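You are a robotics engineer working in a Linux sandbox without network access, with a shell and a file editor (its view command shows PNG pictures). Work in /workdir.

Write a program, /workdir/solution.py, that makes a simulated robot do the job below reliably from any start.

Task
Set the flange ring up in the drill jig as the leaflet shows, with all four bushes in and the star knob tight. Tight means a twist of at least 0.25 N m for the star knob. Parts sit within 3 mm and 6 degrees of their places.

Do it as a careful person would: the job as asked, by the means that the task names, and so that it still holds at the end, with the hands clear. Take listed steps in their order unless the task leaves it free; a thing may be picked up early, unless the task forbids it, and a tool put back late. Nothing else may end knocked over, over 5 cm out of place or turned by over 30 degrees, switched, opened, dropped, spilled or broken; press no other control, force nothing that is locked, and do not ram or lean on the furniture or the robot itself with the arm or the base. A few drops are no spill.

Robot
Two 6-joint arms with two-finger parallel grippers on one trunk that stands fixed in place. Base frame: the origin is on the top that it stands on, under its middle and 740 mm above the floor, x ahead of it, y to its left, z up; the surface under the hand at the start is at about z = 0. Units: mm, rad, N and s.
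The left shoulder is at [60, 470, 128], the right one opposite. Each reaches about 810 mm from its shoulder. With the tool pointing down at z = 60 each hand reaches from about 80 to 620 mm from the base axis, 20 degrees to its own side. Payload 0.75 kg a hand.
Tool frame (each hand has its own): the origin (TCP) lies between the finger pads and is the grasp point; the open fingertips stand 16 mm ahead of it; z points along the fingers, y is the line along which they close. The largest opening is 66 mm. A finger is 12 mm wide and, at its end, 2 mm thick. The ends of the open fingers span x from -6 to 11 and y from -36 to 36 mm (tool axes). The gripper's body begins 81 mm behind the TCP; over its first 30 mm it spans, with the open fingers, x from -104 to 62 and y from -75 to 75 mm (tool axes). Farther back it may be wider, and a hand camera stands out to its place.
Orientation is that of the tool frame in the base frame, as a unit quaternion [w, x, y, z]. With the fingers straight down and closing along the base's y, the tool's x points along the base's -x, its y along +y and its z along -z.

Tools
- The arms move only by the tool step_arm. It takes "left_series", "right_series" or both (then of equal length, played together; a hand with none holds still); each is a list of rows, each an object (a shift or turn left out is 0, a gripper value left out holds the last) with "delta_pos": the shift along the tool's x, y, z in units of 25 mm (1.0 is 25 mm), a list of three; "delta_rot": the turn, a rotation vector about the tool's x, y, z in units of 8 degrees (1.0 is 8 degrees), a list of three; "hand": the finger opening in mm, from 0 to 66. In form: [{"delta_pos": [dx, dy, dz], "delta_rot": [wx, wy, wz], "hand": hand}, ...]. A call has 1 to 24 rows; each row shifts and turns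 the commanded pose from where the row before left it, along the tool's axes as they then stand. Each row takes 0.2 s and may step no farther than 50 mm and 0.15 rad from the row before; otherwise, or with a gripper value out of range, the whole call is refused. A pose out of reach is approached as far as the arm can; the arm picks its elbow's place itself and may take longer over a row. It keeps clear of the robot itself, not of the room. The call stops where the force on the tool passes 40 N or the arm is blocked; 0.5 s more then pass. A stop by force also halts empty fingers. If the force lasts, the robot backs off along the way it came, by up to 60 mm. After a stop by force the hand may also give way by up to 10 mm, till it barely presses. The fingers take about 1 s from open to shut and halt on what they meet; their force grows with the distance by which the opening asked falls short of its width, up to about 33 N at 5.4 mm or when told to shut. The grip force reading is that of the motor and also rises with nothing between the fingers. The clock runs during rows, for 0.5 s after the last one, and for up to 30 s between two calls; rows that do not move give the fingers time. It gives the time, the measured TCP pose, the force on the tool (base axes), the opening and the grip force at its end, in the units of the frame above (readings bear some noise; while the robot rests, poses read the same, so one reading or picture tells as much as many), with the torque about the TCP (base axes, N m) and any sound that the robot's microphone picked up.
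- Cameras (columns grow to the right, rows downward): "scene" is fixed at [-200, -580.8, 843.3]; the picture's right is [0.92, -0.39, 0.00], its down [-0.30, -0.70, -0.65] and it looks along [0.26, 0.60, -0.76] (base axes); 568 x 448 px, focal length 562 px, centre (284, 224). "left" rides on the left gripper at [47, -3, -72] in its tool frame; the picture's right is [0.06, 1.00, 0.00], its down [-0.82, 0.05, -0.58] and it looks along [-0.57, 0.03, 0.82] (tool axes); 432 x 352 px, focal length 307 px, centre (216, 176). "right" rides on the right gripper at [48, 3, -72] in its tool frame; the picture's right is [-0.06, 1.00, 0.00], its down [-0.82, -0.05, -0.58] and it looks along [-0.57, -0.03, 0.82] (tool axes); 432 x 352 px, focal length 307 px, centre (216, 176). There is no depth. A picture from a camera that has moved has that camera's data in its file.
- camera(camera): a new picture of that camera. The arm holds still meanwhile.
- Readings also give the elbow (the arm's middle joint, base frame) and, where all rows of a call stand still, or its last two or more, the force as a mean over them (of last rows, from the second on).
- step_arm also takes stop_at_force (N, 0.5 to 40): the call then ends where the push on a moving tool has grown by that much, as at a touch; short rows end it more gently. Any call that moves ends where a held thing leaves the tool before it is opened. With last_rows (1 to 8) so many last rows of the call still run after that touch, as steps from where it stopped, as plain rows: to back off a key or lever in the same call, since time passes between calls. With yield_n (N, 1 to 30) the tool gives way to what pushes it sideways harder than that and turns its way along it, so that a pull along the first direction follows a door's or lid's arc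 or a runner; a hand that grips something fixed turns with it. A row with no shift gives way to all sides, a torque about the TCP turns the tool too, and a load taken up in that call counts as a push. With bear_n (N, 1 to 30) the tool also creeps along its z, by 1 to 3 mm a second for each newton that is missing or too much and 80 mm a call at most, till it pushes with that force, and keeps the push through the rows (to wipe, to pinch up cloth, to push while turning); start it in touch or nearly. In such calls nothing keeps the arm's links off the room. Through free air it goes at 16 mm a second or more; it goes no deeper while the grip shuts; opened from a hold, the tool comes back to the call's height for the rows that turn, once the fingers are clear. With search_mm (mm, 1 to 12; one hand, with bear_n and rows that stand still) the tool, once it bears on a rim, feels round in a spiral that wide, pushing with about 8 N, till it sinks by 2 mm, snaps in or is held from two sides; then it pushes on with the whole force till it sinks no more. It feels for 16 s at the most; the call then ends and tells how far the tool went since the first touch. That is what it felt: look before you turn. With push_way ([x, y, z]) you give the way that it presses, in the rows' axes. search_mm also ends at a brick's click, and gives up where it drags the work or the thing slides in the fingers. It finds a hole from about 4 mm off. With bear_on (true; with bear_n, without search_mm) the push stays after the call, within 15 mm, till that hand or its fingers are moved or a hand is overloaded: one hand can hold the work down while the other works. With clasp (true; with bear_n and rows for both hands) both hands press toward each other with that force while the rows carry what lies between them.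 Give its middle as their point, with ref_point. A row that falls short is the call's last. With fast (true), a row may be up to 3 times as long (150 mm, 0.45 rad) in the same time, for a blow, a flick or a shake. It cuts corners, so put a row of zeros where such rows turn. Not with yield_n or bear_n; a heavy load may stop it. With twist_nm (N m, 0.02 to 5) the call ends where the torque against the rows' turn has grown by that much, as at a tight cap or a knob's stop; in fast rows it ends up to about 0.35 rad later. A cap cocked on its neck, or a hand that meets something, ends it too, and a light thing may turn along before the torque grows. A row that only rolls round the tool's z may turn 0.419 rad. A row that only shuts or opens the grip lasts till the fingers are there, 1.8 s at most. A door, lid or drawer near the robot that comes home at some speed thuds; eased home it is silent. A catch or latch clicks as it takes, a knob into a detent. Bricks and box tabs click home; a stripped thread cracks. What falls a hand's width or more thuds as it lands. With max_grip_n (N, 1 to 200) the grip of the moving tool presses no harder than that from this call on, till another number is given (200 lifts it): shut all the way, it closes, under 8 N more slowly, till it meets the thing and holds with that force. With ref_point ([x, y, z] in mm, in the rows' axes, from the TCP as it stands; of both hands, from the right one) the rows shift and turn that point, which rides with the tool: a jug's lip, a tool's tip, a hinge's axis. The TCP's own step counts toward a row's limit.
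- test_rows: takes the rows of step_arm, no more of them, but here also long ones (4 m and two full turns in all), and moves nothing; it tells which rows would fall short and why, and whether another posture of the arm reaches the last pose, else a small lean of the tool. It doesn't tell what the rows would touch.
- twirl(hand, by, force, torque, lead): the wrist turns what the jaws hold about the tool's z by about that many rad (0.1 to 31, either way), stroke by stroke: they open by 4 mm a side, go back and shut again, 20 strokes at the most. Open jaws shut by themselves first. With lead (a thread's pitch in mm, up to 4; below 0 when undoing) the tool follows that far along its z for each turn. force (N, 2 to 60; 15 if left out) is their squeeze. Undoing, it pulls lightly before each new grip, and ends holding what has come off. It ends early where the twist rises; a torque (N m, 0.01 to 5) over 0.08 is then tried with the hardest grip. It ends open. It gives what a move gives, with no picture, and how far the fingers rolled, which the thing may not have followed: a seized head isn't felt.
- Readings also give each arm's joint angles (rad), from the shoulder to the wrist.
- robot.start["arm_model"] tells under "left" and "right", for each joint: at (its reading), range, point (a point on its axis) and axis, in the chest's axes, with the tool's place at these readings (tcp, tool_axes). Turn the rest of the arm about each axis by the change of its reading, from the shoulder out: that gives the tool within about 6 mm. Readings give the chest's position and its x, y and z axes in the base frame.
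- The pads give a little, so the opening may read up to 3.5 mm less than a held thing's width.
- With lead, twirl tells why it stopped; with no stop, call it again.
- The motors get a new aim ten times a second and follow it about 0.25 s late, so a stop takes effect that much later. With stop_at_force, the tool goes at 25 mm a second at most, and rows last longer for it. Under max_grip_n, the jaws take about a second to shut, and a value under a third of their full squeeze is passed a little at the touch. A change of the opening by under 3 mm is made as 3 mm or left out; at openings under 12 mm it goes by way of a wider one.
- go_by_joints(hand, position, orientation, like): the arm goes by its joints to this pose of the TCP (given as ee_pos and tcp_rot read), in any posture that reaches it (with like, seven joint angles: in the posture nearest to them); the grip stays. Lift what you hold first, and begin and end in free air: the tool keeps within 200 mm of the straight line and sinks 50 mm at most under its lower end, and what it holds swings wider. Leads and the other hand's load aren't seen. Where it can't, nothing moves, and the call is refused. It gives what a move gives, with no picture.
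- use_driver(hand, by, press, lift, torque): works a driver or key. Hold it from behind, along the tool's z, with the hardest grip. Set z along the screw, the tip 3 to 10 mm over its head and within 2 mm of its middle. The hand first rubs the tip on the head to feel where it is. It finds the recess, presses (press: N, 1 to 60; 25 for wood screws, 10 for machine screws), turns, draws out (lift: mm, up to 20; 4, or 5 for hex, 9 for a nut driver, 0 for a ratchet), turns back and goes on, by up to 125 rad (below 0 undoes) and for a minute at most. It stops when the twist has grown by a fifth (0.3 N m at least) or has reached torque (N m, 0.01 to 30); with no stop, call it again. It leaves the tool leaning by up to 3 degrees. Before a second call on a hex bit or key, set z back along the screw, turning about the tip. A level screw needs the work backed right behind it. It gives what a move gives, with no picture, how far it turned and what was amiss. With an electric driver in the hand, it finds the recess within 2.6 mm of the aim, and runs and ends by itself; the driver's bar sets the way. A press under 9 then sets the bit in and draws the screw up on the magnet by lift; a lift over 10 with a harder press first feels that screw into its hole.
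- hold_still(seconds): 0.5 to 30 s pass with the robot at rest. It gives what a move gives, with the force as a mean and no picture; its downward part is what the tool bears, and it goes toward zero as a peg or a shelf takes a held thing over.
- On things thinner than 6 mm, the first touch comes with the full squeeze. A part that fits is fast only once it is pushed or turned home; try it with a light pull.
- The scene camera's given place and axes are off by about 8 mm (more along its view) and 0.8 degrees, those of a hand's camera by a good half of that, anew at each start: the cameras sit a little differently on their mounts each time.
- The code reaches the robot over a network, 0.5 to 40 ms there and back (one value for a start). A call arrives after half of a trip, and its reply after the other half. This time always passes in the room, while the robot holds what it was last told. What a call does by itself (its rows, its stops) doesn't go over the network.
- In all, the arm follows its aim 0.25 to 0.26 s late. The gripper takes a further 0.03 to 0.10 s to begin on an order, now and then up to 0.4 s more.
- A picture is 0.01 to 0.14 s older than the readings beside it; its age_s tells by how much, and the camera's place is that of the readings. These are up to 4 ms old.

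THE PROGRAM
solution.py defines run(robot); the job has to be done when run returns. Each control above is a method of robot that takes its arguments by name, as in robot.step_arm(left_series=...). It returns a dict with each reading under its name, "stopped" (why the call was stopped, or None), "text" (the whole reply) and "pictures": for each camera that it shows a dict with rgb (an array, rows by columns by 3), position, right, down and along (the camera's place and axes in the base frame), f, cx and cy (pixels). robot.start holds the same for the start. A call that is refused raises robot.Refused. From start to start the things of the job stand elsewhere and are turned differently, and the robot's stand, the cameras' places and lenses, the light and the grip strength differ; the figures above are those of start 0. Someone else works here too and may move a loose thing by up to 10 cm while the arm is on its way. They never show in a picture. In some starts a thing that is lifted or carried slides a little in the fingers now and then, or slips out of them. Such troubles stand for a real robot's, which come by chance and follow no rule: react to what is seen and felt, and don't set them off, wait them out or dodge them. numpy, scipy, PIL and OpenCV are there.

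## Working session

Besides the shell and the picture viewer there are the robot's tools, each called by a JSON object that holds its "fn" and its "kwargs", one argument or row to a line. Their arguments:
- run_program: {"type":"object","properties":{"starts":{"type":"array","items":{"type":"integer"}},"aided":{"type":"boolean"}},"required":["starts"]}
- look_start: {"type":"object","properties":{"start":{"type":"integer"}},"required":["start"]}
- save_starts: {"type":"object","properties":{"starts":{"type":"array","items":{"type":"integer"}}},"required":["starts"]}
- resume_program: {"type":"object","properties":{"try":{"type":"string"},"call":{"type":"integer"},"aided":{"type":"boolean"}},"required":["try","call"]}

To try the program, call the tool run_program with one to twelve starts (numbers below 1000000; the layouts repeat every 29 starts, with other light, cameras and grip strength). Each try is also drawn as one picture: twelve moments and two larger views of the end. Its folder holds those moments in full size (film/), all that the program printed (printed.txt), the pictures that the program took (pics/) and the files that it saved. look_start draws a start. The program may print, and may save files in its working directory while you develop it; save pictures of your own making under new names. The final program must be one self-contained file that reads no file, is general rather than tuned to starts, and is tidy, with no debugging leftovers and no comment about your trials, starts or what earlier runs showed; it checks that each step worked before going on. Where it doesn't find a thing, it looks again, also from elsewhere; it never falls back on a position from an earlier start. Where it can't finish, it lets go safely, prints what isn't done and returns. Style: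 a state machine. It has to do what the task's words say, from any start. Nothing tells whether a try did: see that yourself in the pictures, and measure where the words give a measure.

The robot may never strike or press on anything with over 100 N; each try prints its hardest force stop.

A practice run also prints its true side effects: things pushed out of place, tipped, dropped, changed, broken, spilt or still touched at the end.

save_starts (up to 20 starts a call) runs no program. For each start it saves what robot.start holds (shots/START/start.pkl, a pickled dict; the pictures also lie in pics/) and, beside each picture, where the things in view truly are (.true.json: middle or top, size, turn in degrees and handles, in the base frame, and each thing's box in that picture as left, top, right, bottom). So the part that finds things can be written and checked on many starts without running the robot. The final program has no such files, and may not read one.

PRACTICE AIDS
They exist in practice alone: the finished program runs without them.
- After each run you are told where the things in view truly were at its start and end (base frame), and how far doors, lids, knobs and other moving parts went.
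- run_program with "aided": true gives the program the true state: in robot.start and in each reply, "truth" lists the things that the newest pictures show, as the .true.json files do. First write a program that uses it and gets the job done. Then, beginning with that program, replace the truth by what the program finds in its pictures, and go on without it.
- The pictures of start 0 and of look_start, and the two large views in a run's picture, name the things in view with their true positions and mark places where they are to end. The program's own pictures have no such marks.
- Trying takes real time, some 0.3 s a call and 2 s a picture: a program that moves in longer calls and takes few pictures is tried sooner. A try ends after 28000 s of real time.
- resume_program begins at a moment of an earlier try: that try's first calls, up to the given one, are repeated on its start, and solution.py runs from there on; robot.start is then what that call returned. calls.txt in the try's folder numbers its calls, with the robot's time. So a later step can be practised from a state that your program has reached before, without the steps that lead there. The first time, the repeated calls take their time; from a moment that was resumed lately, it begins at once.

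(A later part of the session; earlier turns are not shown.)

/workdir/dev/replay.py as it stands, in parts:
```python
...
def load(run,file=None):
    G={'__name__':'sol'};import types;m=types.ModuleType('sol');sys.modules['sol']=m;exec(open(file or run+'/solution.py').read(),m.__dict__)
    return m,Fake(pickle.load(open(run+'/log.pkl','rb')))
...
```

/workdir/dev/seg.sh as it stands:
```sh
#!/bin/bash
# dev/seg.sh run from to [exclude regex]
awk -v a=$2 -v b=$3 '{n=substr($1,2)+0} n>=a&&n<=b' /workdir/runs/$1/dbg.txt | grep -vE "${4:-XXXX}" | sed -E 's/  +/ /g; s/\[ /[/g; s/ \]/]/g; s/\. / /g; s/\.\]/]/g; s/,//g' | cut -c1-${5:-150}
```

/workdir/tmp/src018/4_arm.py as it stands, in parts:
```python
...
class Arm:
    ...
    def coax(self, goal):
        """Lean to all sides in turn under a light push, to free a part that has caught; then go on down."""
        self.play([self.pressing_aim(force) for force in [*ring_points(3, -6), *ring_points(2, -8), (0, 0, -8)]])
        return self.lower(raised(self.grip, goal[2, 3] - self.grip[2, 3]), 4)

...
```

```bash
cd /workdir; export OMP_NUM_THREADS=1; sed -i 's/ring_points(3, -6)/ring_points(2.5, -6)/' src/4_arm.py; dev/seg.sh 018_start2011 524 545 "( [mM] |unreach)" 260; python3 - <<'E'
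import pickle
L=pickle.load(open('/workdir/runs/018_start2011/log.pkl','rb'))
r=L[543][2];print({k:v for k,v in r.items() if k.endswith(('ee_pos','angles','elbow'))});print(r['stopped'])
E
dev/seg.sh 018_start13 56 66 "( [mM] |unreach)" 200;  dev/seg.sh 018_start4 119 127 "(button|unreach)" 130; dev/seg.sh 018_start2 322 327 "(button|unreach| bush)" 130
```

```text
[524] NOTE confirm True drill bush 1 [385 110 0] 44 [392 110 8] 88
[524] == plan | drill bush 1 left t 959.20 tries 4
[526] plan left approach lean 50 roll -85 65 tilt 88 
[526] == approach | drill bush 1 left t 959.20 tries 4
[528] mv [430 154 59] miss [0.8 -5.4 25.9] [-3.2 -2.3 -2] F [-14.6 9.2 26.8] gap 62.80
[529] RETRY drill bush 1 search
[529] == search | drill bush 1 left t 967.80 tries 5
[532] mv [343 169 170] miss [0.9 2.2 -2.9] [0.5 -0 0.3] F [3.4 -3.0 0.8] gap 65.70
[534] mv [270 400 200] miss [0.8 0.7 -0.7] [0 0.4 0.8] F [2.9 -1.5 0.4] gap 65.70
[536] mv [497 -250 110] miss [2.9 2.9 8.4] [0.3 -1 0.7] F [-1.1 -0.5 7.1] gap 66.10
[540] mv [497 -178 110] miss [-10 7.9 13] [0.9 -0.3 1] F [-8.1 -1.2 12.7] gap 64.30
[543] TEXT step_arm stopped in row 18 (right hand): the force on the tool passed its limit at 58 N (the readings are from after the stop); the commanded pose is now the measured one stops so far: 1 the hardest at 58 N stopped in row 18 (right hand): the force 
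[543] RETRY drill bush 1 recover
[543] == recover | drill bush 1 right t 1000.10 tries 6
[543] RETRY drill bush 1 search
[543] == search | drill bush 1 right t 1000.10 tries 7
[544] mv [499 -192 144] miss [-0.6 0.8 -5.2] [-0.2 0.4 -0.6] F [-7.7 -4.9 -3.0] gap 66.10
{'left_ee_pos': [271.1, 405.4, 213.9], 'left_joint angles': [0.307, -0.435, 0.0, 2.044, -0.01, 1.567, -0.056], 'left_elbow': [-8.9, 491.9, 425.0], 'right_ee_pos': [502.3, -190.3, 153.2], 'right_joint angles': [0.56, 0.634, 0.0, 0.876, 0.009, 1.642, 0.777], 'right_elbow': [250.8, -350.1, 335.0]}
stopped in row 18 (right hand): the force on the tool passed its limit at 58 N (the readings are from after the stop); the commanded pose is now the measured one
[56] mv [100 -10 34] miss [1 -0.3 -0.6] [-0.1 -0 0.1] F [-0.8 0.8 1.2] gap 14.50
[57] mv [100 -10 33] miss [-0 -0.7 -0.9] [-0.2 0.1 -0.2] F [-0.5 -0.5 0.3] gap 14.50
[57] == insert | rest button 1 right t 122.70 tries 0
[58] mv [100 -10 22] miss [-0.9 -0.3 3.4] [0.2 0.1 -0.3] F [-3.1 -2.3 7.8] gap 14.50
[58] NOTE coax 3.40
[59] TEXT step_arm None right hand out of reach approached as far as the arm can: row 5 (row 5: the arm would meet the robot's body; short by 6.0 mm and 0.017 rad)
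[59] RETRY rest button 1 recover
[59] == recover | rest button 1 right t 126.20 tries 1
[59] == carry | rest button 1 right t 126.20 tries 1
[62] mv [93 -11 131] miss [-18 -1.4 -11.7] [-1.8 1.8 1] F [-0.5 0.1 -3.0] gap 14.50
[64] mv [93 -11 48] miss [1.2 0.3 -0.6] [-0.1 -0 0.1] F [0.2 0.4 1.9] gap 14.50
[64] == align | rest button 1 right t 134.10 tries 1
[66] mv [88 -14 41] miss [-0.6 1.3 0.1] [0.2 -0.2 -0.2] F [0.0 0.6 1.5] gap 14.50
[120] plan right approach lean 0 roll 1 1 tilt 0 
[120] == approach | centring boss right t 209.90 tries 0
[122] mv [153 -209 98] miss [-1.1 0.5 0.7] [-0.3 0.1 0.2] F [-0.5 0.3 1.8] gap 66.00
[123] m jig base True s 1.00 q 0.79 sh 0.44 c 0.95 [0.9 -0.3 -0.3] [-0 -0 0.1]
[123] M jig base True s 1.00 q 0.80 sh 0.44 c 0.95 [1 -0.3 -0.5] [0 -0 0.2]
[123] m centring boss False s 0.16 q 0.07 sh 1.00 c 0.17 [0.2 1 0] [-0 -0 0]
[123] M centring boss True s 0.96 q 0.66 sh 0.92 c 1.00 [-39.5 -7.7 0.7] [-0.1 0 -0]
[124] mv [120 -198 58] miss [-1.6 0.5 0.4] [-0.2 -0.1 0] F [0.2 0.2 2.0] gap 36.00
[125] m jig base True s 1.00 q 0.81 sh 0.35 c 0.82 [0.3 -0.2 -0.4] [0 0.1 0]
[125] M jig base True s 1.00 q 0.82 sh 0.35 c 0.82 [0.5 -0.3 -0.5] [0 0.1 0.1]
[125] m centring boss False s 0.28 q 0.12 sh 0.95 c 0.56 [0.2 0 -0.2] [0 -0 0]
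[125] M centring boss True s 0.82 q 0.54 sh 0.84 c 1.00 [-12.4 -2.2 0.4] [-0.1 0.1 -0]
[125] == pick | centring boss right t 223.90 tries 0
[125] RETRY centring boss plan
[125] == plan | centring boss right t 223.90 tries 1
[127] plan right approach lean 0 roll -1 1 tilt 0 
[127] == approach | centring boss right t 223.90 tries 1
[322] m jig base True s 1.00 q 0.66 sh 0.16 c 0.36 [0.2 0.4 -0.2] [0.2 -0 0]
[322] M jig base True s 0.97 q 0.66 sh 0.16 c 0.36 [0.2 0.4 -0.2] [0.2 -0 0.1]
[322] m centring boss True s 0.97 q 0.58 sh 0.27 c 0.35 [-0 0 0.1] [0 -0 -0]
[322] == plan | thrust collar right t 505.60 tries 0
[324] plan right approach lean 0 roll -5 11 tilt 0 
[324] == approach | thrust collar right t 505.60 tries 0
[325] mv [130 -138 60] miss [-0.8 0.2 -0.1] [0.1 0 -0] F [0.0 0.9 1.6] gap 65.70
[326] m jig base True s 0.99 q 0.74 sh 0.43 c 0.63 [0.4 -0.4 0.1] [-0 -0 -0]
[326] M jig base True s 0.99 q 0.75 sh 0.43 c 0.63 [0.5 -0.4 0.2] [-0 -0 -0.1]
[326] m thrust collar False s 0.02 q 0.01 sh 1.00 c 0.00 [-0.2 -0.8 -0] [0 -0 -0]
[326] M thrust collar False s 0.17 q 0.07 sh 1.00 c 0.38 [34 -9.1 -0] [0 -0 0]
[326] RETRY thrust collar search
[326] == search | thrust collar right t 512.00 tries 1
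```

```bash
cd /workdir; python3 - <<'E'
import json,glob,numpy as np,cv2
o=[]
for n in range(29):
    A={}
    for f in glob.glob(f'/workdir/shots/{n}/pics/*.true.json'):
        T=json.load(open(f));T=T if isinstance(T,list) else T.get('things',T)
        for t in T: A[t['name']]=t
    t=A.get('leaflet');o.append(f"{n}:{[int(x) for x in t['centre'][:2]]}y{t['yaw']:.0f}" if t else f'{n}:-')
print(' '.join(o).replace(', ',','),t)
T=[cv2.resize(cv2.imread(f'/workdir/shots/{n}/pics/000_scene.png'),(398,314),interpolation=cv2.INTER_AREA) for n in (2011%29,8,3,23,24,17)]
cv2.imwrite('tmp/a.png',np.vstack([np.hstack(T[:3]),np.hstack(T[3:])]))
E
```

```text
0:[485,124]y-91 1:- 2:[441,-32]y-86 3:[494,144]y-88 4:- 5:[480,-17]y-98 6:- 7:- 8:- 9:- 10:- 11:[485,83]y-92 12:- 13:- 14:- 15:[464,-29]y-98 16:[445,-173]y-92 17:- 18:- 19:- 20:- 21:- 22:- 23:- 24:- 25:- 26:- 27:- 28:- None
```

View /workdir/tmp/a.png

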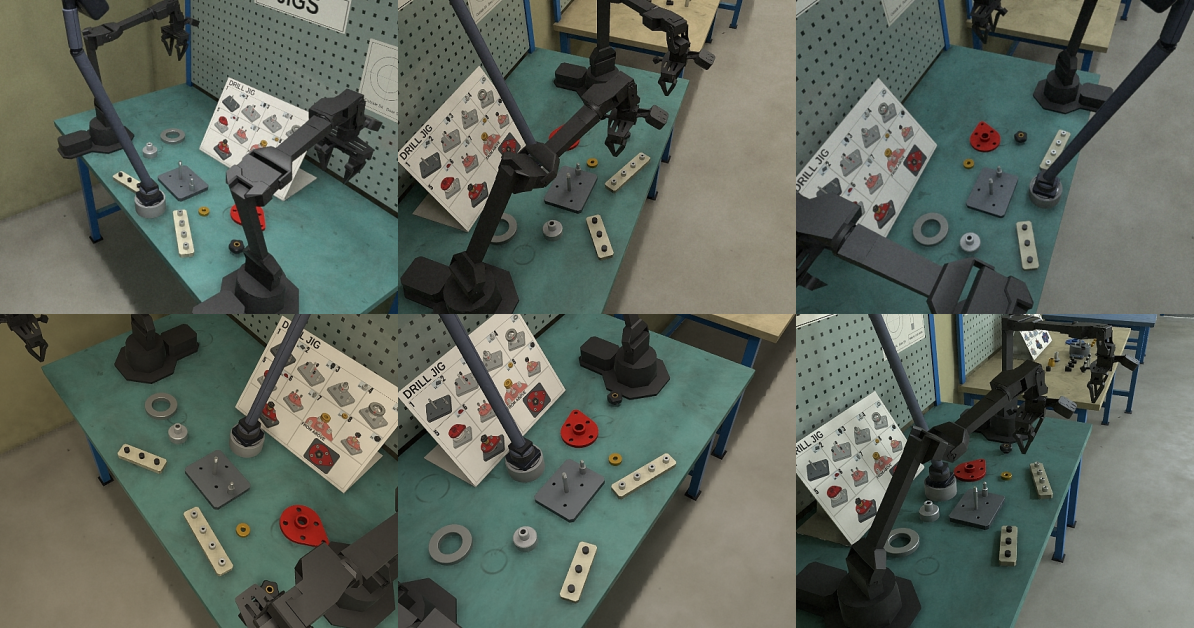

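```bash
cd /workdir; wc -l src/*.py; cat src/4_arm.py
```

```text
  377 src/1_geometry.py
  304 src/2_vision.py
  306 src/3_belief.py
  294 src/4_arm.py
  579 src/5_job.py
 1860 total
# ---------------------------------------------------------------- moving

OPEN = 66.0
UNFIT = 100.0                 # the awkwardness of a hand pose that won't do
FIRM_PUSH = 7.0
TRAVEL_HEIGHT = STUD_TOP + 40
WRIST_HEIGHT = HAND_LENGTH + FINGERTIPS[2, 3]
FREE_STRIP = (-90, 350)       # beyond these x the leaflet's stand may rise from the bench
PEDESTALS = [(0, 0, 30, 1000), (0, 0, 45, 90), (60, 470, 62, 170), (60, -470, 62, 170),
             (60, 470, 117, 60), (60, -470, 117, 60)]      # x, y, radius, top


class Stopped(Exception):
    """A move ended before its last row."""


def hand_pose(x, y, z, yaw):
    return level_pose(x, y, z, yaw) @ POINTING_DOWN


@cache
def hand_points(gap):
    """Points on the fingers, rail, camera, bracket and wrist, in the grip frame."""
    def sheet(x_range, y_range, height, spacing):
        xs, ys = (np.linspace(low, high, int((high - low) / spacing) + 2) for low, high in (x_range, y_range))
        return [(x, side * y, -height) for x in xs for y in ys for side in (-1, 1)]

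    points = []
    for height in (0, 5, 11, 18, 26, 34, 43, 54, 68):
        x_range = (-4.8 - 0.43 * height, 4.8 + 0.21 * height if height < 50 else 35)
        points += sheet(x_range, (gap / 2 + 0.06 * height, gap / 2 + min(2.7 + 0.5 * height, 30)), height, 9)
    points += sheet((-32, 24), (0, 78), 86, 12) + sheet((34, 60), (0, 12), 84, 12)
    points += sheet((-112, -62), (8, 24), 108, 17) + sheet((-128, -110), (8, 24), 135, 25)
    for height in (120, 150, 185, 220, 250):
        points += sheet((-38, 35), (12, 35), height, 40)
    return np.array(points)


def room_clearance(points):
    """How far points stay from the robot's own trunk and pedestals."""
    return min(np.maximum(np.hypot(points[:, 0] - x, points[:, 1] - y) - radius, points[:, 2] - top).min()
               for x, y, radius, top in PEDESTALS)


def tool_slopes(joints):
    """How the tool's pose changes with each joint."""
    moved = np.array([tool_pose(np.zeros(3), joints + nudge) for nudge in np.eye(6) * 1e-5])
    return (moved - tool_pose(np.zeros(3), joints)) / 1e-5


def eased(count):
    """Shares of a way that is gone in so many rows, starting and ending gently."""
    return (1 - np.cos(np.arange(1, count + 1) * np.pi / count)) / 2


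def straight(start, end, step):
    """Poses along a straight way, at most `step` apart."""
    twist = to_twist(inverse(start) @ end)
    count = np.ceil(np.pi / 2 * max(np.linalg.norm(twist[:3]) / step, np.linalg.norm(twist[3:]) / 0.13, 1))
    return [start @ from_twist(share * twist) for share in eased(int(count))]


def as_row(twist):
    return {"delta_pos": (twist[:3] / 25).tolist(), "delta_rot": (twist[3:] / (8 * DEG)).tolist()}


class Arm:
    """Takes the fingertips to true poses, leading each soft joint by its sag and friction."""

    LEVERS = np.array([450, 450, 400, 200, 200, 60])      # rough travel of the fingertips per radian
    STIFFNESS = np.array([43, 265, 227, 10.4, 37, 10.4]) * 1000
    HAND_MOMENT = np.array([0, 0, 115, 0])                # the hand's weight times its lever from the wrist

    def __init__(self, robot, rig, belief):
        self.robot, self.rig, self.belief, self.side = robot, rig, belief, rig.name
        self.reply = robot.start
        self.aim = read_tool(robot.start, self.side)      # the commanded tool pose
        self.aim_is_sure = False
        self.load = np.zeros(4)                           # a carried weight's moment in the tool frame, and itself
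        self.more_sag = np.zeros(6)
        self.shunned = []                                 # hand poses at which something went wrong

    @property
    def grip(self):
        return self.rig.grip(self.rig.errors)

    @property
    def gap(self):
        return self.reply[self.side + "_finger_gap"]

    @property
    def push(self):
        """Force with which the hand presses down."""
        return self.reply[self.side + "_wrist_force"][2] + self.load[3]

    @property
    def twist(self):
        """Torque against a clockwise turn, in N m."""
        return self.reply[self.side + "_torque"][2]

    # ------------------------------------------------------------ planning

    def outward(self, x, y):
        """Heading of the line that leads from the shoulder to a place."""
        return np.arctan2(y - self.rig.shoulder[1], x - self.rig.shoulder[0])

    def roll_for(self, grip):
        return wrap(yaw_of(grip) - self.outward(*grip[:2, 3]))

    def awkwardness(self, grip, gap, obstacles):
        """A cost for putting the hand there, among shapes with their poses."""
        wrist = transform(grip, (0, 0, -WRIST_HEIGHT))
        tilt = tilt_of(grip @ POINTING_DOWN)
        if (tilt > 1 or abs(self.roll_for(grip)) > 2.75 or np.linalg.norm(wrist - self.rig.shoulder) > LONGEST_REACH
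                or np.hypot(*np.linspace(self.rig.shoulder, wrist, 20)[:, :2].T).min() < 70):
            return UNFIT
        joints = self.rig.joints_for(grip)
        bend = joints[2] - UPPER_ARM_LEAN
        if not 0.34 < bend < 2.8 or abs(joints[3]) > 1.6 or not 0.35 < joints[4] < 2.1 or abs(joints[5]) > 2.85:
            return UNFIT
        points = transform(grip, hand_points(gap))
        doubt = -0.04 * hand_points(gap)[:, 2]
        sight = transform(grip, np.linspace((15, 0, -30), (50, 0, -95), 8))
        gaps, blind = [room_clearance(points), (points[:, 2] - doubt).min()], 0
        for shape, pose in obstacles:
            if np.linalg.norm((pose - grip)[:2, 3]) < shape.radius + 90 + 200 * tilt:
                gaps.append((shape.distance(transform(inverse(pose), points)) - doubt).min())
                blind += max(18 - shape.distance(transform(inverse(pose), sight)).min(), 0)
        if min(gaps) < 0:
            return UNFIT
        beyond = abs(points[:, 0] - np.clip(points[:, 0], *FREE_STRIP)) - 0.4 * points[:, 2]
        tried = sum(abs(transform(pose, hand_points(gap)) - points).max() < 40 for pose in self.shunned)
        return (12 * np.exp(-np.array(gaps) / 4).sum() + 0.4 * blind + 0.3 * max(beyond.max(), 0) + 6 * tried
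                + abs(joints[5]) + abs(joints[3]) + 30 * max(0.75 - bend, 0) + 14 * tilt)

    def arc(self, start, end, step):
        """Poses on a way round the front of the trunk."""
        ends = np.array([(np.hypot(*pose[:2, 3]), np.arctan2(pose[1, 3], pose[0, 3]), pose[2, 3], self.roll_for(pose))
                         for pose in (start, end)])
        room = min(15, *(room_clearance(transform(pose, hand_points(OPEN))) for pose in (start, end))) - 2
        out, around, up, roll = ends[1] - ends[0]
        length = np.linalg.norm([out, around * ends[:, 0].mean(), up])
        poses = []
        for share in eased(int(np.ceil(np.pi / 2 * max(length / step, abs(roll) / 0.14, 1)))):
            radius, bearing, z, roll = ends[0] + share * (ends[1] - ends[0])
            place = radius * np.array([np.cos(bearing), np.sin(bearing)])
            away = min(place, place - self.rig.shoulder[:2], key=np.linalg.norm)
            for x, y in place + np.outer(np.arange(0, 120, 3), away / np.linalg.norm(away)):
                pose = hand_pose(x, y, z, roll + self.outward(x, y))
                if room_clearance(transform(pose, hand_points(OPEN))) >= room:
                    break
            poses.append(pose)
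        return poses

    def route(self, goal, height, step=45):
        """Poses up to the height, across with the hand pointing down, and down to the goal."""
        start, end = (raised(pose, max(height - pose[2, 3], 0)) for pose in (self.grip, goal))
        first, last = (hand_pose(*pose[:3, 3], yaw_of(pose)) for pose in (start, end))
        return (straight(self.grip, start, 30) + straight(start, first, 30) + self.arc(first, last, step)
                + straight(last, end, 30) + straight(end, goal, 25))

    def softness(self, joints):
        """How far each joint sags, and how far friction keeps it behind its command."""
        strain = 0.75 * np.sin(joints[1] + UPPER_ARM_LEAN) + 0.5 * np.sin(joints[1] + joints[2])
        torques = tool_slopes(joints)[:, 2] @ (self.HAND_MOMENT + self.load)
        sag = np.array([0, 0.5 + 25.5 * strain, 4.3, 0, 0, 0]) / 1000 - torques / self.STIFFNESS
        return sag + self.more_sag, np.array([4, 8.3 + 13.1 * strain, 7.5, 3.5, 4.5, 4]) / 1000

    def aims_for(self, grips):
        """The commands that lead through these poses, and which way each joint is led at the end."""
        before, aims = self.rig.joints, []
        sag, friction = self.softness(before)
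        ways = np.clip((joint_angles(self.rig.shoulder, self.aim) + sag - before) / friction, -1, 1)
        for grip in grips:
            joints = self.rig.joints_for(grip)
            ways = np.clip(ways + (joints - before) * self.LEVERS / 0.2, -1, 1)
            sag, friction = self.softness(joints)
            aims.append(tool_pose(self.rig.shoulder, joints - sag + ways * friction))
            before = joints
        return aims, ways

    def can_reach(self, goals, opening):
        """Ask the robot whether it would let the hand travel to the first pose and go on to the others."""
        grips = self.route(goals[0], TRAVEL_HEIGHT)
        aims, _ = self.aims_for(grips[::-(len(grips) // 20 + 1)][::-1] + goals[1:])
        rows = [as_row(to_twist(inverse(before) @ aim)) | {"hand": float(opening)}
                for before, aim in zip([self.aim, *aims], aims)]
        return "fall short" not in self.robot.test_rows(**{self.side + "_series": rows})["text"]

    # ------------------------------------------------------------ acting

    def take_reply(self, reply):
        self.reply = reply
        self.belief.move_arm(self.rig, joint_angles(self.rig.shoulder, read_tool(reply, self.side)))

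    def pressing_aim(self, force=(0, 0, 0)):
        """The command under which the fingertips, where they are, press with this force."""
        joints = self.rig.joints
        sag, friction = self.softness(joints)
        torques = tool_slopes(joints)[:, :3] @ FINGERTIPS[:, 3] @ force
        lead = torques / self.STIFFNESS + friction * np.clip(torques / 300, -1, 1)
        return tool_pose(self.rig.shoulder, joints - sag + lead)

    def regain_aim(self):
        """Rows count from the commanded pose, and only an absolute move tells what that is."""
        x, y, z, w = Rotation.from_matrix(self.aim[:3, :3]).as_quat()
        self.take_reply(self.robot.go_by_joints(
            hand=self.side, position=self.aim[:3, 3].tolist(), orientation=[w, x, y, z],
            like=list(self.reply[self.side + "_joint angles"])))
        self.aim_is_sure = True

    def play(self, aims, opening=None, **options):
        """Command these tool poses one after the other."""
        rows, start = [], self.aim
        for aim in aims:
            twist = to_twist(inverse(start) @ aim)
            pieces = int(max(np.linalg.norm(twist[:3]) / 49, np.linalg.norm(twist[3:]) / 0.147)) + 1
            for left in range(pieces, 0, -1):
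                twist = to_twist(inverse(start) @ aim) / left
                start = start @ from_twist(twist)
                rows.append((as_row(twist), start))
        if opening is not None:
            rows[max(len(rows) - 6, 0)][0]["hand"] = float(opening)
        for first in range(0, len(rows), 24):
            series, poses = zip(*rows[first:first + 24])
            self.take_reply(self.robot.step_arm(**{self.side + "_series": list(series)}, **options))
            self.aim = poses[-1]
            if self.reply["stopped"] or "out of reach" in self.reply["text"]:
                self.aim, self.aim_is_sure = self.pressing_aim(), False
                raise Stopped(self.reply["stopped"] or "a pose was out of reach")

    def follow(self, grips, opening=None, free=True):
        """Go through these poses; in free air, learn from where the joints end."""
        before = self.rig.joints
        aims, ways = self.aims_for(grips)
        wanted = self.rig.joints_for(grips[-1])
        self.play(aims + aims[-1:], opening)
        if free:
            led = (abs(ways) > 0.9) & (abs(wanted - before) * self.LEVERS > 0.4)
            self.more_sag += 0.4 * led * np.clip(self.rig.joints - wanted, -0.015, 0.015)

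    def slide_to(self, grip, step=15, **options):
        self.follow(straight(self.grip, grip, step), **options)

    def lower(self, goal, step):
        """Go down to a pose, pressing on a little if need be; tell how far the hand stays above it."""
        for further in (0, 3, 6):
            self.slide_to(raised(goal, -further), step, free=False)
            short = self.grip[2, 3] - goal[2, 3]
            if short < 2 or self.push > FIRM_PUSH:
                break
        return short

    def coax(self, goal):
        """Lean to all sides in turn under a light push, to free a part that has caught; then go on down."""
        self.play([self.pressing_aim(force) for force in [*ring_points(2.5, -6), *ring_points(2, -8), (0, 0, -8)]])
        return self.lower(raised(self.grip, goal[2, 3] - self.grip[2, 3]), 4)

    def trim(self, goal, tolerance):
        """Take out a small sideways miss with the wrist, which moves more finely than the arm."""
        for _ in range(2):
            grip = self.grip
            miss = goal[:2, 3] - grip[:2, 3]
            if np.linalg.norm(miss) < tolerance:
                return
            wrist = make_pose(transform(grip, (0, 0, -WRIST_HEIGHT)))
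            swing = np.cross(grip[:3, 2], np.r_[miss, -miss @ grip[:2, 2] / grip[2, 2]]) / WRIST_HEIGHT
            self.slide_to(wrist @ from_twist(np.r_[0, 0, 0, swing]) @ inverse(wrist) @ grip)

    def travel(self, goal, height, opening=None, step=45):
        if not self.aim_is_sure:
            self.slide_to(raised(self.grip, max(height - self.grip[2, 3], 0)), free=False)
            self.regain_aim()
        self.follow(self.route(goal, height, step), opening)

    def roll(self, angle, **options):
        """Turn the last joint alone, clockwise."""
        self.play([self.aim @ level_pose(yaw=angle / 2), self.aim @ level_pose(yaw=angle)], **options)

    def unload(self):
        """Stop bearing a weight and stop pressing, so that the hand stays put when it opens."""
        self.load = np.zeros(4)
        self.play([self.pressing_aim()])

    def set_fingers(self, opening, **options):
        self.play([self.aim] * 3, opening, **options)

    def look(self):
        picture = self.robot.camera(camera=self.side)["pictures"][self.side]
        view = View(picture, self.rig, self.gap)
        view.mask_fingers(inverse(self.rig.mount(self.rig.errors)))
        return view
```

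```bash
cd /workdir; cat src/1_geometry.py
```

```text
"""Set the flange ring up in the drill jig, in the order of the leaflet.

Three rest buttons, centring boss, flange ring, bush plate, four drill bushes,
thrust collar and star knob go on one after the other, then the knob is
tightened. Outline models of the parts are fitted to the pictures; one Kalman
filter turns these fits into the places of the parts and into the errors of the
arms' readings. The job itself is the state machine in class Job.

Units: mm, rad, N. Poses are 4 x 4 matrices.
"""
import itertools
from collections import Counter
from contextlib import suppress
from dataclasses import dataclass
from functools import cache, cached_property

import cv2
import numpy as np
from scipy.ndimage import gaussian_filter1d
from scipy.spatial.transform import Rotation

DEG = np.pi / 180


# ---------------------------------------------------------------- poses

def rot_x(angle):
    c, s = np.cos(angle), np.sin(angle)
    return np.array([[1, 0, 0], [0, c, -s], [0, s, c]])


def rot_y(angle):
    c, s = np.cos(angle), np.sin(angle)
    return np.array([[c, 0, s], [0, 1, 0], [-s, 0, c]])


def rot_z(angle):
    c, s = np.cos(angle), np.sin(angle)
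    return np.array([[c, -s, 0], [s, c, 0], [0, 0, 1]])


def make_pose(position=(0, 0, 0), rotation=None):
    pose = np.eye(4)
    pose[:3, 3] = position
    if rotation is not None:
        pose[:3, :3] = rotation
    return pose


def level_pose(x=0.0, y=0.0, z=0.0, yaw=0.0):
    return make_pose((x, y, z), rot_z(yaw))


def raised(pose, height):
    return level_pose(z=height) @ pose


def inverse(pose):
    return make_pose(-pose[:3, :3].T @ pose[:3, 3], pose[:3, :3].T)


def from_twist(twist):
    """Pose for a shift and a rotation vector, six numbers in all."""
    return make_pose(twist[:3], cv2.Rodrigues(np.array(twist[3:], float))[0])


def to_twist(pose):
    return np.r_[pose[:3, 3], Rotation.from_matrix(pose[:3, :3]).as_rotvec()]


def adjoint(pose):
    """Matrix that carries a small twist out of the pose's own frame."""
    rotation = pose[:3, :3]
    lever = np.cross(pose[:3, 3], rotation.T).T
    return np.block([[rotation, lever], [np.zeros((3, 3)), rotation]])


def transform(pose, points):
    return np.asarray(points) @ pose[:3, :3].T + pose[:3, 3]


def wrap(angle):
    return (angle + np.pi) % (2 * np.pi) - np.pi


def yaw_of(pose):
    """Heading of a level part, or of a hand that points down."""
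    return np.arctan2(-pose[0, 1], pose[1, 1])


def tilt_of(pose):
    return np.arccos(np.clip(pose[2, 2], -1, 1))


def spread(across, up, tilt_deg, yaw_deg):
    """Standard deviations of a twist."""
    return np.array([across, across, up, tilt_deg * DEG, tilt_deg * DEG, yaw_deg * DEG])


# ---------------------------------------------------------------- part models

def ring_points(radius, z, count=8, x=0.0, y=0.0):
    angles = np.arange(count) * 2 * np.pi / count
    return np.c_[x + radius * np.cos(angles), y + radius * np.sin(angles), np.full(count, z)]


def edge_samples(start, end, spacing, sure=True):
    """Rows of point, step along the edge, and whether the edge always shows."""
    start, end = np.array(start, float), np.array(end, float)
    count = max(1, round(np.linalg.norm(end - start) / spacing))
    step = (end - start) / count
    points = start + (np.arange(count)[:, None] + 0.5) * step
    return np.c_[points, np.tile(np.r_[step, sure], (count, 1))]


class Shape:
    """How a part looks: its edges, the upright cylinders it is made of, its colours."""

    def __init__(self, radius, height, period=0.0, tilts_deg=(0,)):
        self.radius, self.height = radius, height
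        self.period = period                      # turn after which it looks the same; 0 if round
        self.tilts = np.array(tilts_deg) * DEG    # in which it may come to lie after a fall
        self.edges = np.zeros((0, 7))
        self.walls, self.solids, self.slabs, self.holes, self.patches = [], [], [], [], []

    def add_rim(self, radius, z, x=0.0, y=0.0, sure=True):
        count = int(14 * np.sqrt(radius))
        points = ring_points(radius, z, count, x, y)
        steps = (np.roll(points, -1, 0) - np.roll(points, 1, 0)) / 2
        self.edges = np.r_[self.edges, np.c_[points, steps, np.full(count, sure)]]

    def add_outline(self, corners, z, sure=True):
        for start, end in zip(corners, np.roll(corners, -1, 0)):
            self.edges = np.r_[self.edges, edge_samples([*start, z], [*end, z], 3.5, sure)]

    def add_slab(self, left, right, half_width, corner, z):
        inner = half_width - corner
        half = [(right, inner), (right - corner, half_width), (left + corner, half_width), (left, inner)]
        self.add_outline(half + [(x, -y) for x, y in half[::-1]], z)
        self.slabs.append((((left + right) / 2, 0, 0), ((right - left) / 2, half_width, z)))

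    def add_post(self, radius, low, high, x=0.0, bore=0.0, wall=True):
        self.solids.append((x, radius, bore, low, high))
        if wall:
            self.walls.append((x, radius, low + 1, high - 1))

    def add_patch(self, material, points):
        self.patches.append((material, np.array(points, float)))

    @property
    def material(self):
        return self.patches[0][0]

    @cached_property
    def core(self):
        """Points well inside the part."""
        return np.vstack([ring_points((radius + bore) / 2, z, 6, x) for x, radius, bore, low, high in self.solids
                          for z in (0.75 * low + 0.25 * high, 0.25 * low + 0.75 * high)])

    def edges_from(self, eye):
        """All edges, with the cylinders' flanks as they show from this eye point."""
        edges = [self.edges]
        for x, radius, low, high in self.walls:
            distance = np.hypot(eye[0] - x, eye[1])
            if distance > 1.2 * radius:
                for side in (-1, 1):
                    angle = np.arctan2(eye[1], eye[0] - x) + side * np.arccos(radius / distance)
                    foot = x + radius * np.cos(angle), radius * np.sin(angle)
                    edges.append(edge_samples([*foot, low], [*foot, high], 2.5, sure=False))
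        return np.vstack(edges)

    def hides(self, points, eye, margin):
        """Which points lie behind the part, if it were wider by the margin."""
        hidden = np.zeros(len(points), bool)
        ray = eye - points
        rise = np.where(abs(ray[:, 2]) < 1e-6, 1e-6, ray[:, 2])
        for x, radius, bore, low, high in self.solids:
            levels = np.array([[low + 0.3], [high - 0.3]])
            enter, leave = np.sort(np.clip((levels - points[:, 2]) / rise, 0, 1), axis=0)
            offset, run = points[:, :2] - (x, 0), ray[:, :2]
            nearest = np.clip(-(offset * run).sum(1) / ((run ** 2).sum(1) + 1e-9), enter, leave)
            near, first, last = (np.linalg.norm(offset + t[:, None] * run, axis=1)
                                 for t in (nearest, enter, leave))
            hidden |= (leave > enter) & (near < radius + margin) & (np.maximum(first, last) > bore - margin)
        return hidden

    def distance(self, points):
        """Rough distance of points from the part; below zero inside it."""
        x, radius, bore, low, high = np.array(self.solids).T[..., None]
        out, z = np.hypot(points[:, 0] - x, points[:, 1]), points[:, 2]
        posts = np.max([out - radius, np.where(bore > 0, bore - out, -radius), z - high, low - z], axis=0)
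        return np.min([*posts, *((abs(points - middle) - half).max(1) for middle, half in self.slabs)], axis=0)

    def attitudes(self, tilt):
        """Rotations with this tilt that look different from each other."""
        alike = self.period < 2 and np.sin(tilt) < 0.1
        return [rot_z(heading) @ rot_y(tilt) for heading in np.arange(0, self.period + 0.1 if alike else 6, 30 * DEG)]

    def depth(self, tilt):
        """How far the part reaches below its origin when it is tilted."""
        return max(radius * np.sin(tilt) - z * np.cos(tilt) for _, radius, _, *ends in self.solids for z in ends)


JIG_TOP, STUD_TOP, PIN_X = 16.0, 94.0, 72.0
BUTTON_HOLES = [(42 * np.cos(a * DEG), 42 * np.sin(a * DEG)) for a in (90, 210, 330)]
BUSH_HOLES = [(40 * np.cos(a * DEG), 40 * np.sin(a * DEG)) for a in (45, 135, 225, 315)]
STAND_TOP, STAND_PITCH = 16.0, 48.0
PLATE_TOP = 12.0
PEG_TILTS = (0, 40, 70, 90, 125, 180)


def stand_slots(count):
    return (np.arange(count) - (count - 1) / 2) * STAND_PITCH


def jig_shape():
    shape = Shape(100, STUD_TOP, 2 * np.pi)
    shape.add_slab(-63.7, 89.7, 61.7, 7.9, JIG_TOP - 0.1)
    for x, y in BUTTON_HOLES:
        shape.add_rim(4.3, JIG_TOP - 0.3, x, y)
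        shape.holes.append(level_pose(x, y, JIG_TOP))
    for x in (0, 26):
        shape.add_post(63, 0, JIG_TOP - 0.5, x, wall=False)
    shape.add_post(5.8, JIG_TOP, 81)
    shape.add_post(4.8, 81, STUD_TOP - 1, wall=False)
    shape.add_rim(4.0, STUD_TOP, sure=False)
    shape.add_post(8.7, JIG_TOP, 42, PIN_X)
    shape.add_rim(8.7, 42, PIN_X, sure=False)
    shape.add_post(4.8, 42, 63, PIN_X)
    shape.add_rim(3.1, 64.6, PIN_X, sure=False)
    shape.add_patch("iron", [(x, y, JIG_TOP) for x in (-54, -20, 48, 80) for y in (-52, -20, 20, 52)])
    shape.add_patch("bench", [(x, y, 0) for x in (-50, 13, 76) for y in (-80, 80)]
                    + [(x, y, 0) for x in (-82, 108) for y in (-45, 0, 45)])
    return shape


def stand_shape(count):
    end = stand_slots(count)[-1] + 22
    shape = Shape(end, STAND_TOP, np.pi)
    shape.add_slab(-end, end, 22, 5.1, STAND_TOP - 0.2)
    for x in stand_slots(count):
        shape.add_post(22, 0, STAND_TOP - 0.5, x, wall=False)
        shape.holes.append(level_pose(x, 0, STAND_TOP))
    shape.add_patch("wood", [(x, y, STAND_TOP) for x in stand_slots(count - 1) for y in (-14, 0, 14)])
    shape.add_patch("bench", [(x, y, 4) for x in stand_slots(count) for y in (-36, 36)])
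    for side in (-1, 1):
        shape.add_patch("wood", [(side * (end - 7), y, STAND_TOP) for y in (-14, 14)])
        shape.add_patch("bench", [(side * (end + 10), y, z) for y in (-12, 0, 12) for z in (0, STAND_TOP)])
    return shape


def button_shape():
    shape = Shape(8, 12, tilts_deg=PEG_TILTS)
    shape.add_post(8, 0, 11.5)
    shape.add_rim(7.9, 11.55)
    shape.add_rim(7.8, 0.3, sure=False)
    shape.add_post(4, -10, 0)
    shape.add_rim(3.5, -9.7, sure=False)
    shape.add_patch("black", ring_points(4.5, 12))
    return shape


def bush_shape():
    shape = Shape(9, 14, tilts_deg=PEG_TILTS)
    shape.add_post(9, 0, 13.4, bore=4.2)
    shape.add_rim(8.5, 14)
    shape.add_rim(8.8, 0.3, sure=False)
    shape.add_rim(4.0, 14, sure=False)
    shape.add_rim(3.2, 13.1)
    shape.add_post(6, -11, 0, bore=3.2)
    shape.add_rim(5.5, -10.7, sure=False)
    shape.add_rim(3.2, -11)
    shape.add_patch("steel", ring_points(6.2, 14))
    shape.add_patch("dark", ring_points(1, 13.5, 3))
    return shape


def boss_shape():
    shape = Shape(28.5, 50, tilts_deg=(0, 20, 90))
    shape.add_post(28.5, 0, 22.5)
    shape.add_post(26.7, 22.5, 26, wall=False)
    shape.add_post(11.9, 26, 48.5, bore=6.5)
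    shape.add_rim(28.5, 22.3, sure=False)
    shape.add_rim(26.7, 26)
    shape.add_rim(10.5, 50)
    shape.add_rim(6.9, 50)
    shape.add_patch("steel", np.r_[ring_points(21, 26), ring_points(9, 50, 4)])
    shape.add_patch("bench", ring_points(46, 10, 12))
    return shape


def flange_shape():
    shape = Shape(51, 16, tilts_deg=(0, 20))
    shape.add_post(51, 0, 15.7, bore=29.3)
    shape.add_rim(50.6, 16)
    shape.add_rim(29.7, 16)
    shape.add_patch("steel", ring_points(40, 16, 12))
    shape.add_patch("bench", ring_points(66, 6, 12))
    shape.add_patch("bench", ring_points(10, 8, 4))
    return shape


def plate_shape():
    shape = Shape(60, 28, 2 * np.pi)
    flank = np.arccos(40 / PIN_X)
    back, nose = np.linspace(flank, 2 * np.pi - flank, 66), np.linspace(-flank, flank, 10)
    shape.add_outline(np.r_[np.c_[np.cos(back), np.sin(back)] * 53.5,
                            np.c_[np.cos(nose), np.sin(nose)] * 13.5 + (PIN_X, 0)], PLATE_TOP)
    for share in (0, 0.25, 0.5, 0.75, 1):
        shape.add_post(53.5 - 40 * share, 0, PLATE_TOP, PIN_X * share, wall=False)
    for x, y in BUSH_HOLES:
        shape.add_rim(7.25, PLATE_TOP, x, y)
        shape.holes.append(level_pose(x, y, PLATE_TOP))
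    shape.add_rim(6.35, PLATE_TOP, PIN_X)
    shape.add_post(17.2, PLATE_TOP, 27, bore=12.5)
    shape.add_rim(17.3, 27.2, sure=False)
    shape.add_rim(12.5, 27.2)
    shape.add_patch("red", [*ring_points(46, PLATE_TOP, 4), *ring_points(27, PLATE_TOP, 4)])
    shape.add_patch("red", [(58, 10, PLATE_TOP), (58, -10, PLATE_TOP), (82, 0, PLATE_TOP)])
    shape.add_patch("bench", [*ring_points(68, 4, 12)[2:11], (70, 36, 4), (70, -36, 4), (100, 0, 4)])
    return shape


def collar_shape():
    shape = Shape(18, 12, tilts_deg=(0, 25, 55, 85))
    shape.add_post(18, 0, 11.5, bore=7.4)
    shape.add_rim(17.5, 12)
    shape.add_rim(18, 0.5, sure=False)
    shape.add_rim(7.35, 12)
    shape.add_rim(6.3, 10.9, sure=False)
    shape.add_patch("brass", ring_points(12.5, 12))
    shape.add_patch("bench", ring_points(30, 5, 10))
    return shape


def knob_outline(mean=22.45, swing=1.8, count=80):
    angles = np.arange(count) * 2 * np.pi / count
    radii = mean + swing * np.cos(5 * angles) - 0.25 * np.cos(10 * angles)
    return radii[:, None] * np.c_[np.cos(angles), np.sin(angles)]


def knob_shape():
    shape = Shape(24, 28, 2 * np.pi / 5, (0, 45, 85, 180))
    shape.add_post(23, 12, 24.7, wall=False)
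    shape.add_post(13, 0, 12, wall=False)
    shape.add_post(19, 24.7, 28, wall=False)
    shape.add_outline(knob_outline(), 24.7)
    shape.add_outline(knob_outline(19.8, 1.57), 28, sure=False)
    shape.add_rim(8.6, 28)
    shape.add_rim(6.3, 28)
    shape.add_patch("black", ring_points(15, 28, 10))
    shape.add_patch("brass", ring_points(7.5, 28))
    shape.add_patch("bench", ring_points(40, 16, 10))
    return shape


def finger_corners(gap, side):
    """Outline of a finger as the hand camera sees it, from between the fingertips."""
    inner = gap / 2
    corners = np.array([(-26.3, inner + 6, -60), (-4.8, inner, 0), (4.8, inner, 0),
                        (4.8, inner + 2.7, 0), (17.5, inner + 27.2, -60)])
    return corners * (1, side, 1)


def fingers_shape(gap):
    shape = Shape(0, 0)
    for side in (-1, 1):
        far_root, far_tip, near_tip, outer_tip, near_root = finger_corners(gap, side)
        for start, end in ((far_tip, (far_tip + far_root) / 2), (far_tip, near_tip),
                           (outer_tip, (3 * outer_tip + near_root) / 4)):
            samples = edge_samples(start, end, 0.8)[1:-1]
            shape.edges = np.r_[shape.edges, samples]
            inward = (-1.5, 0, 0) if start is outer_tip else (0, 1.5 * side, 0)
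            shape.add_patch("finger", samples[::3, :3] + inward)
    return shape
```

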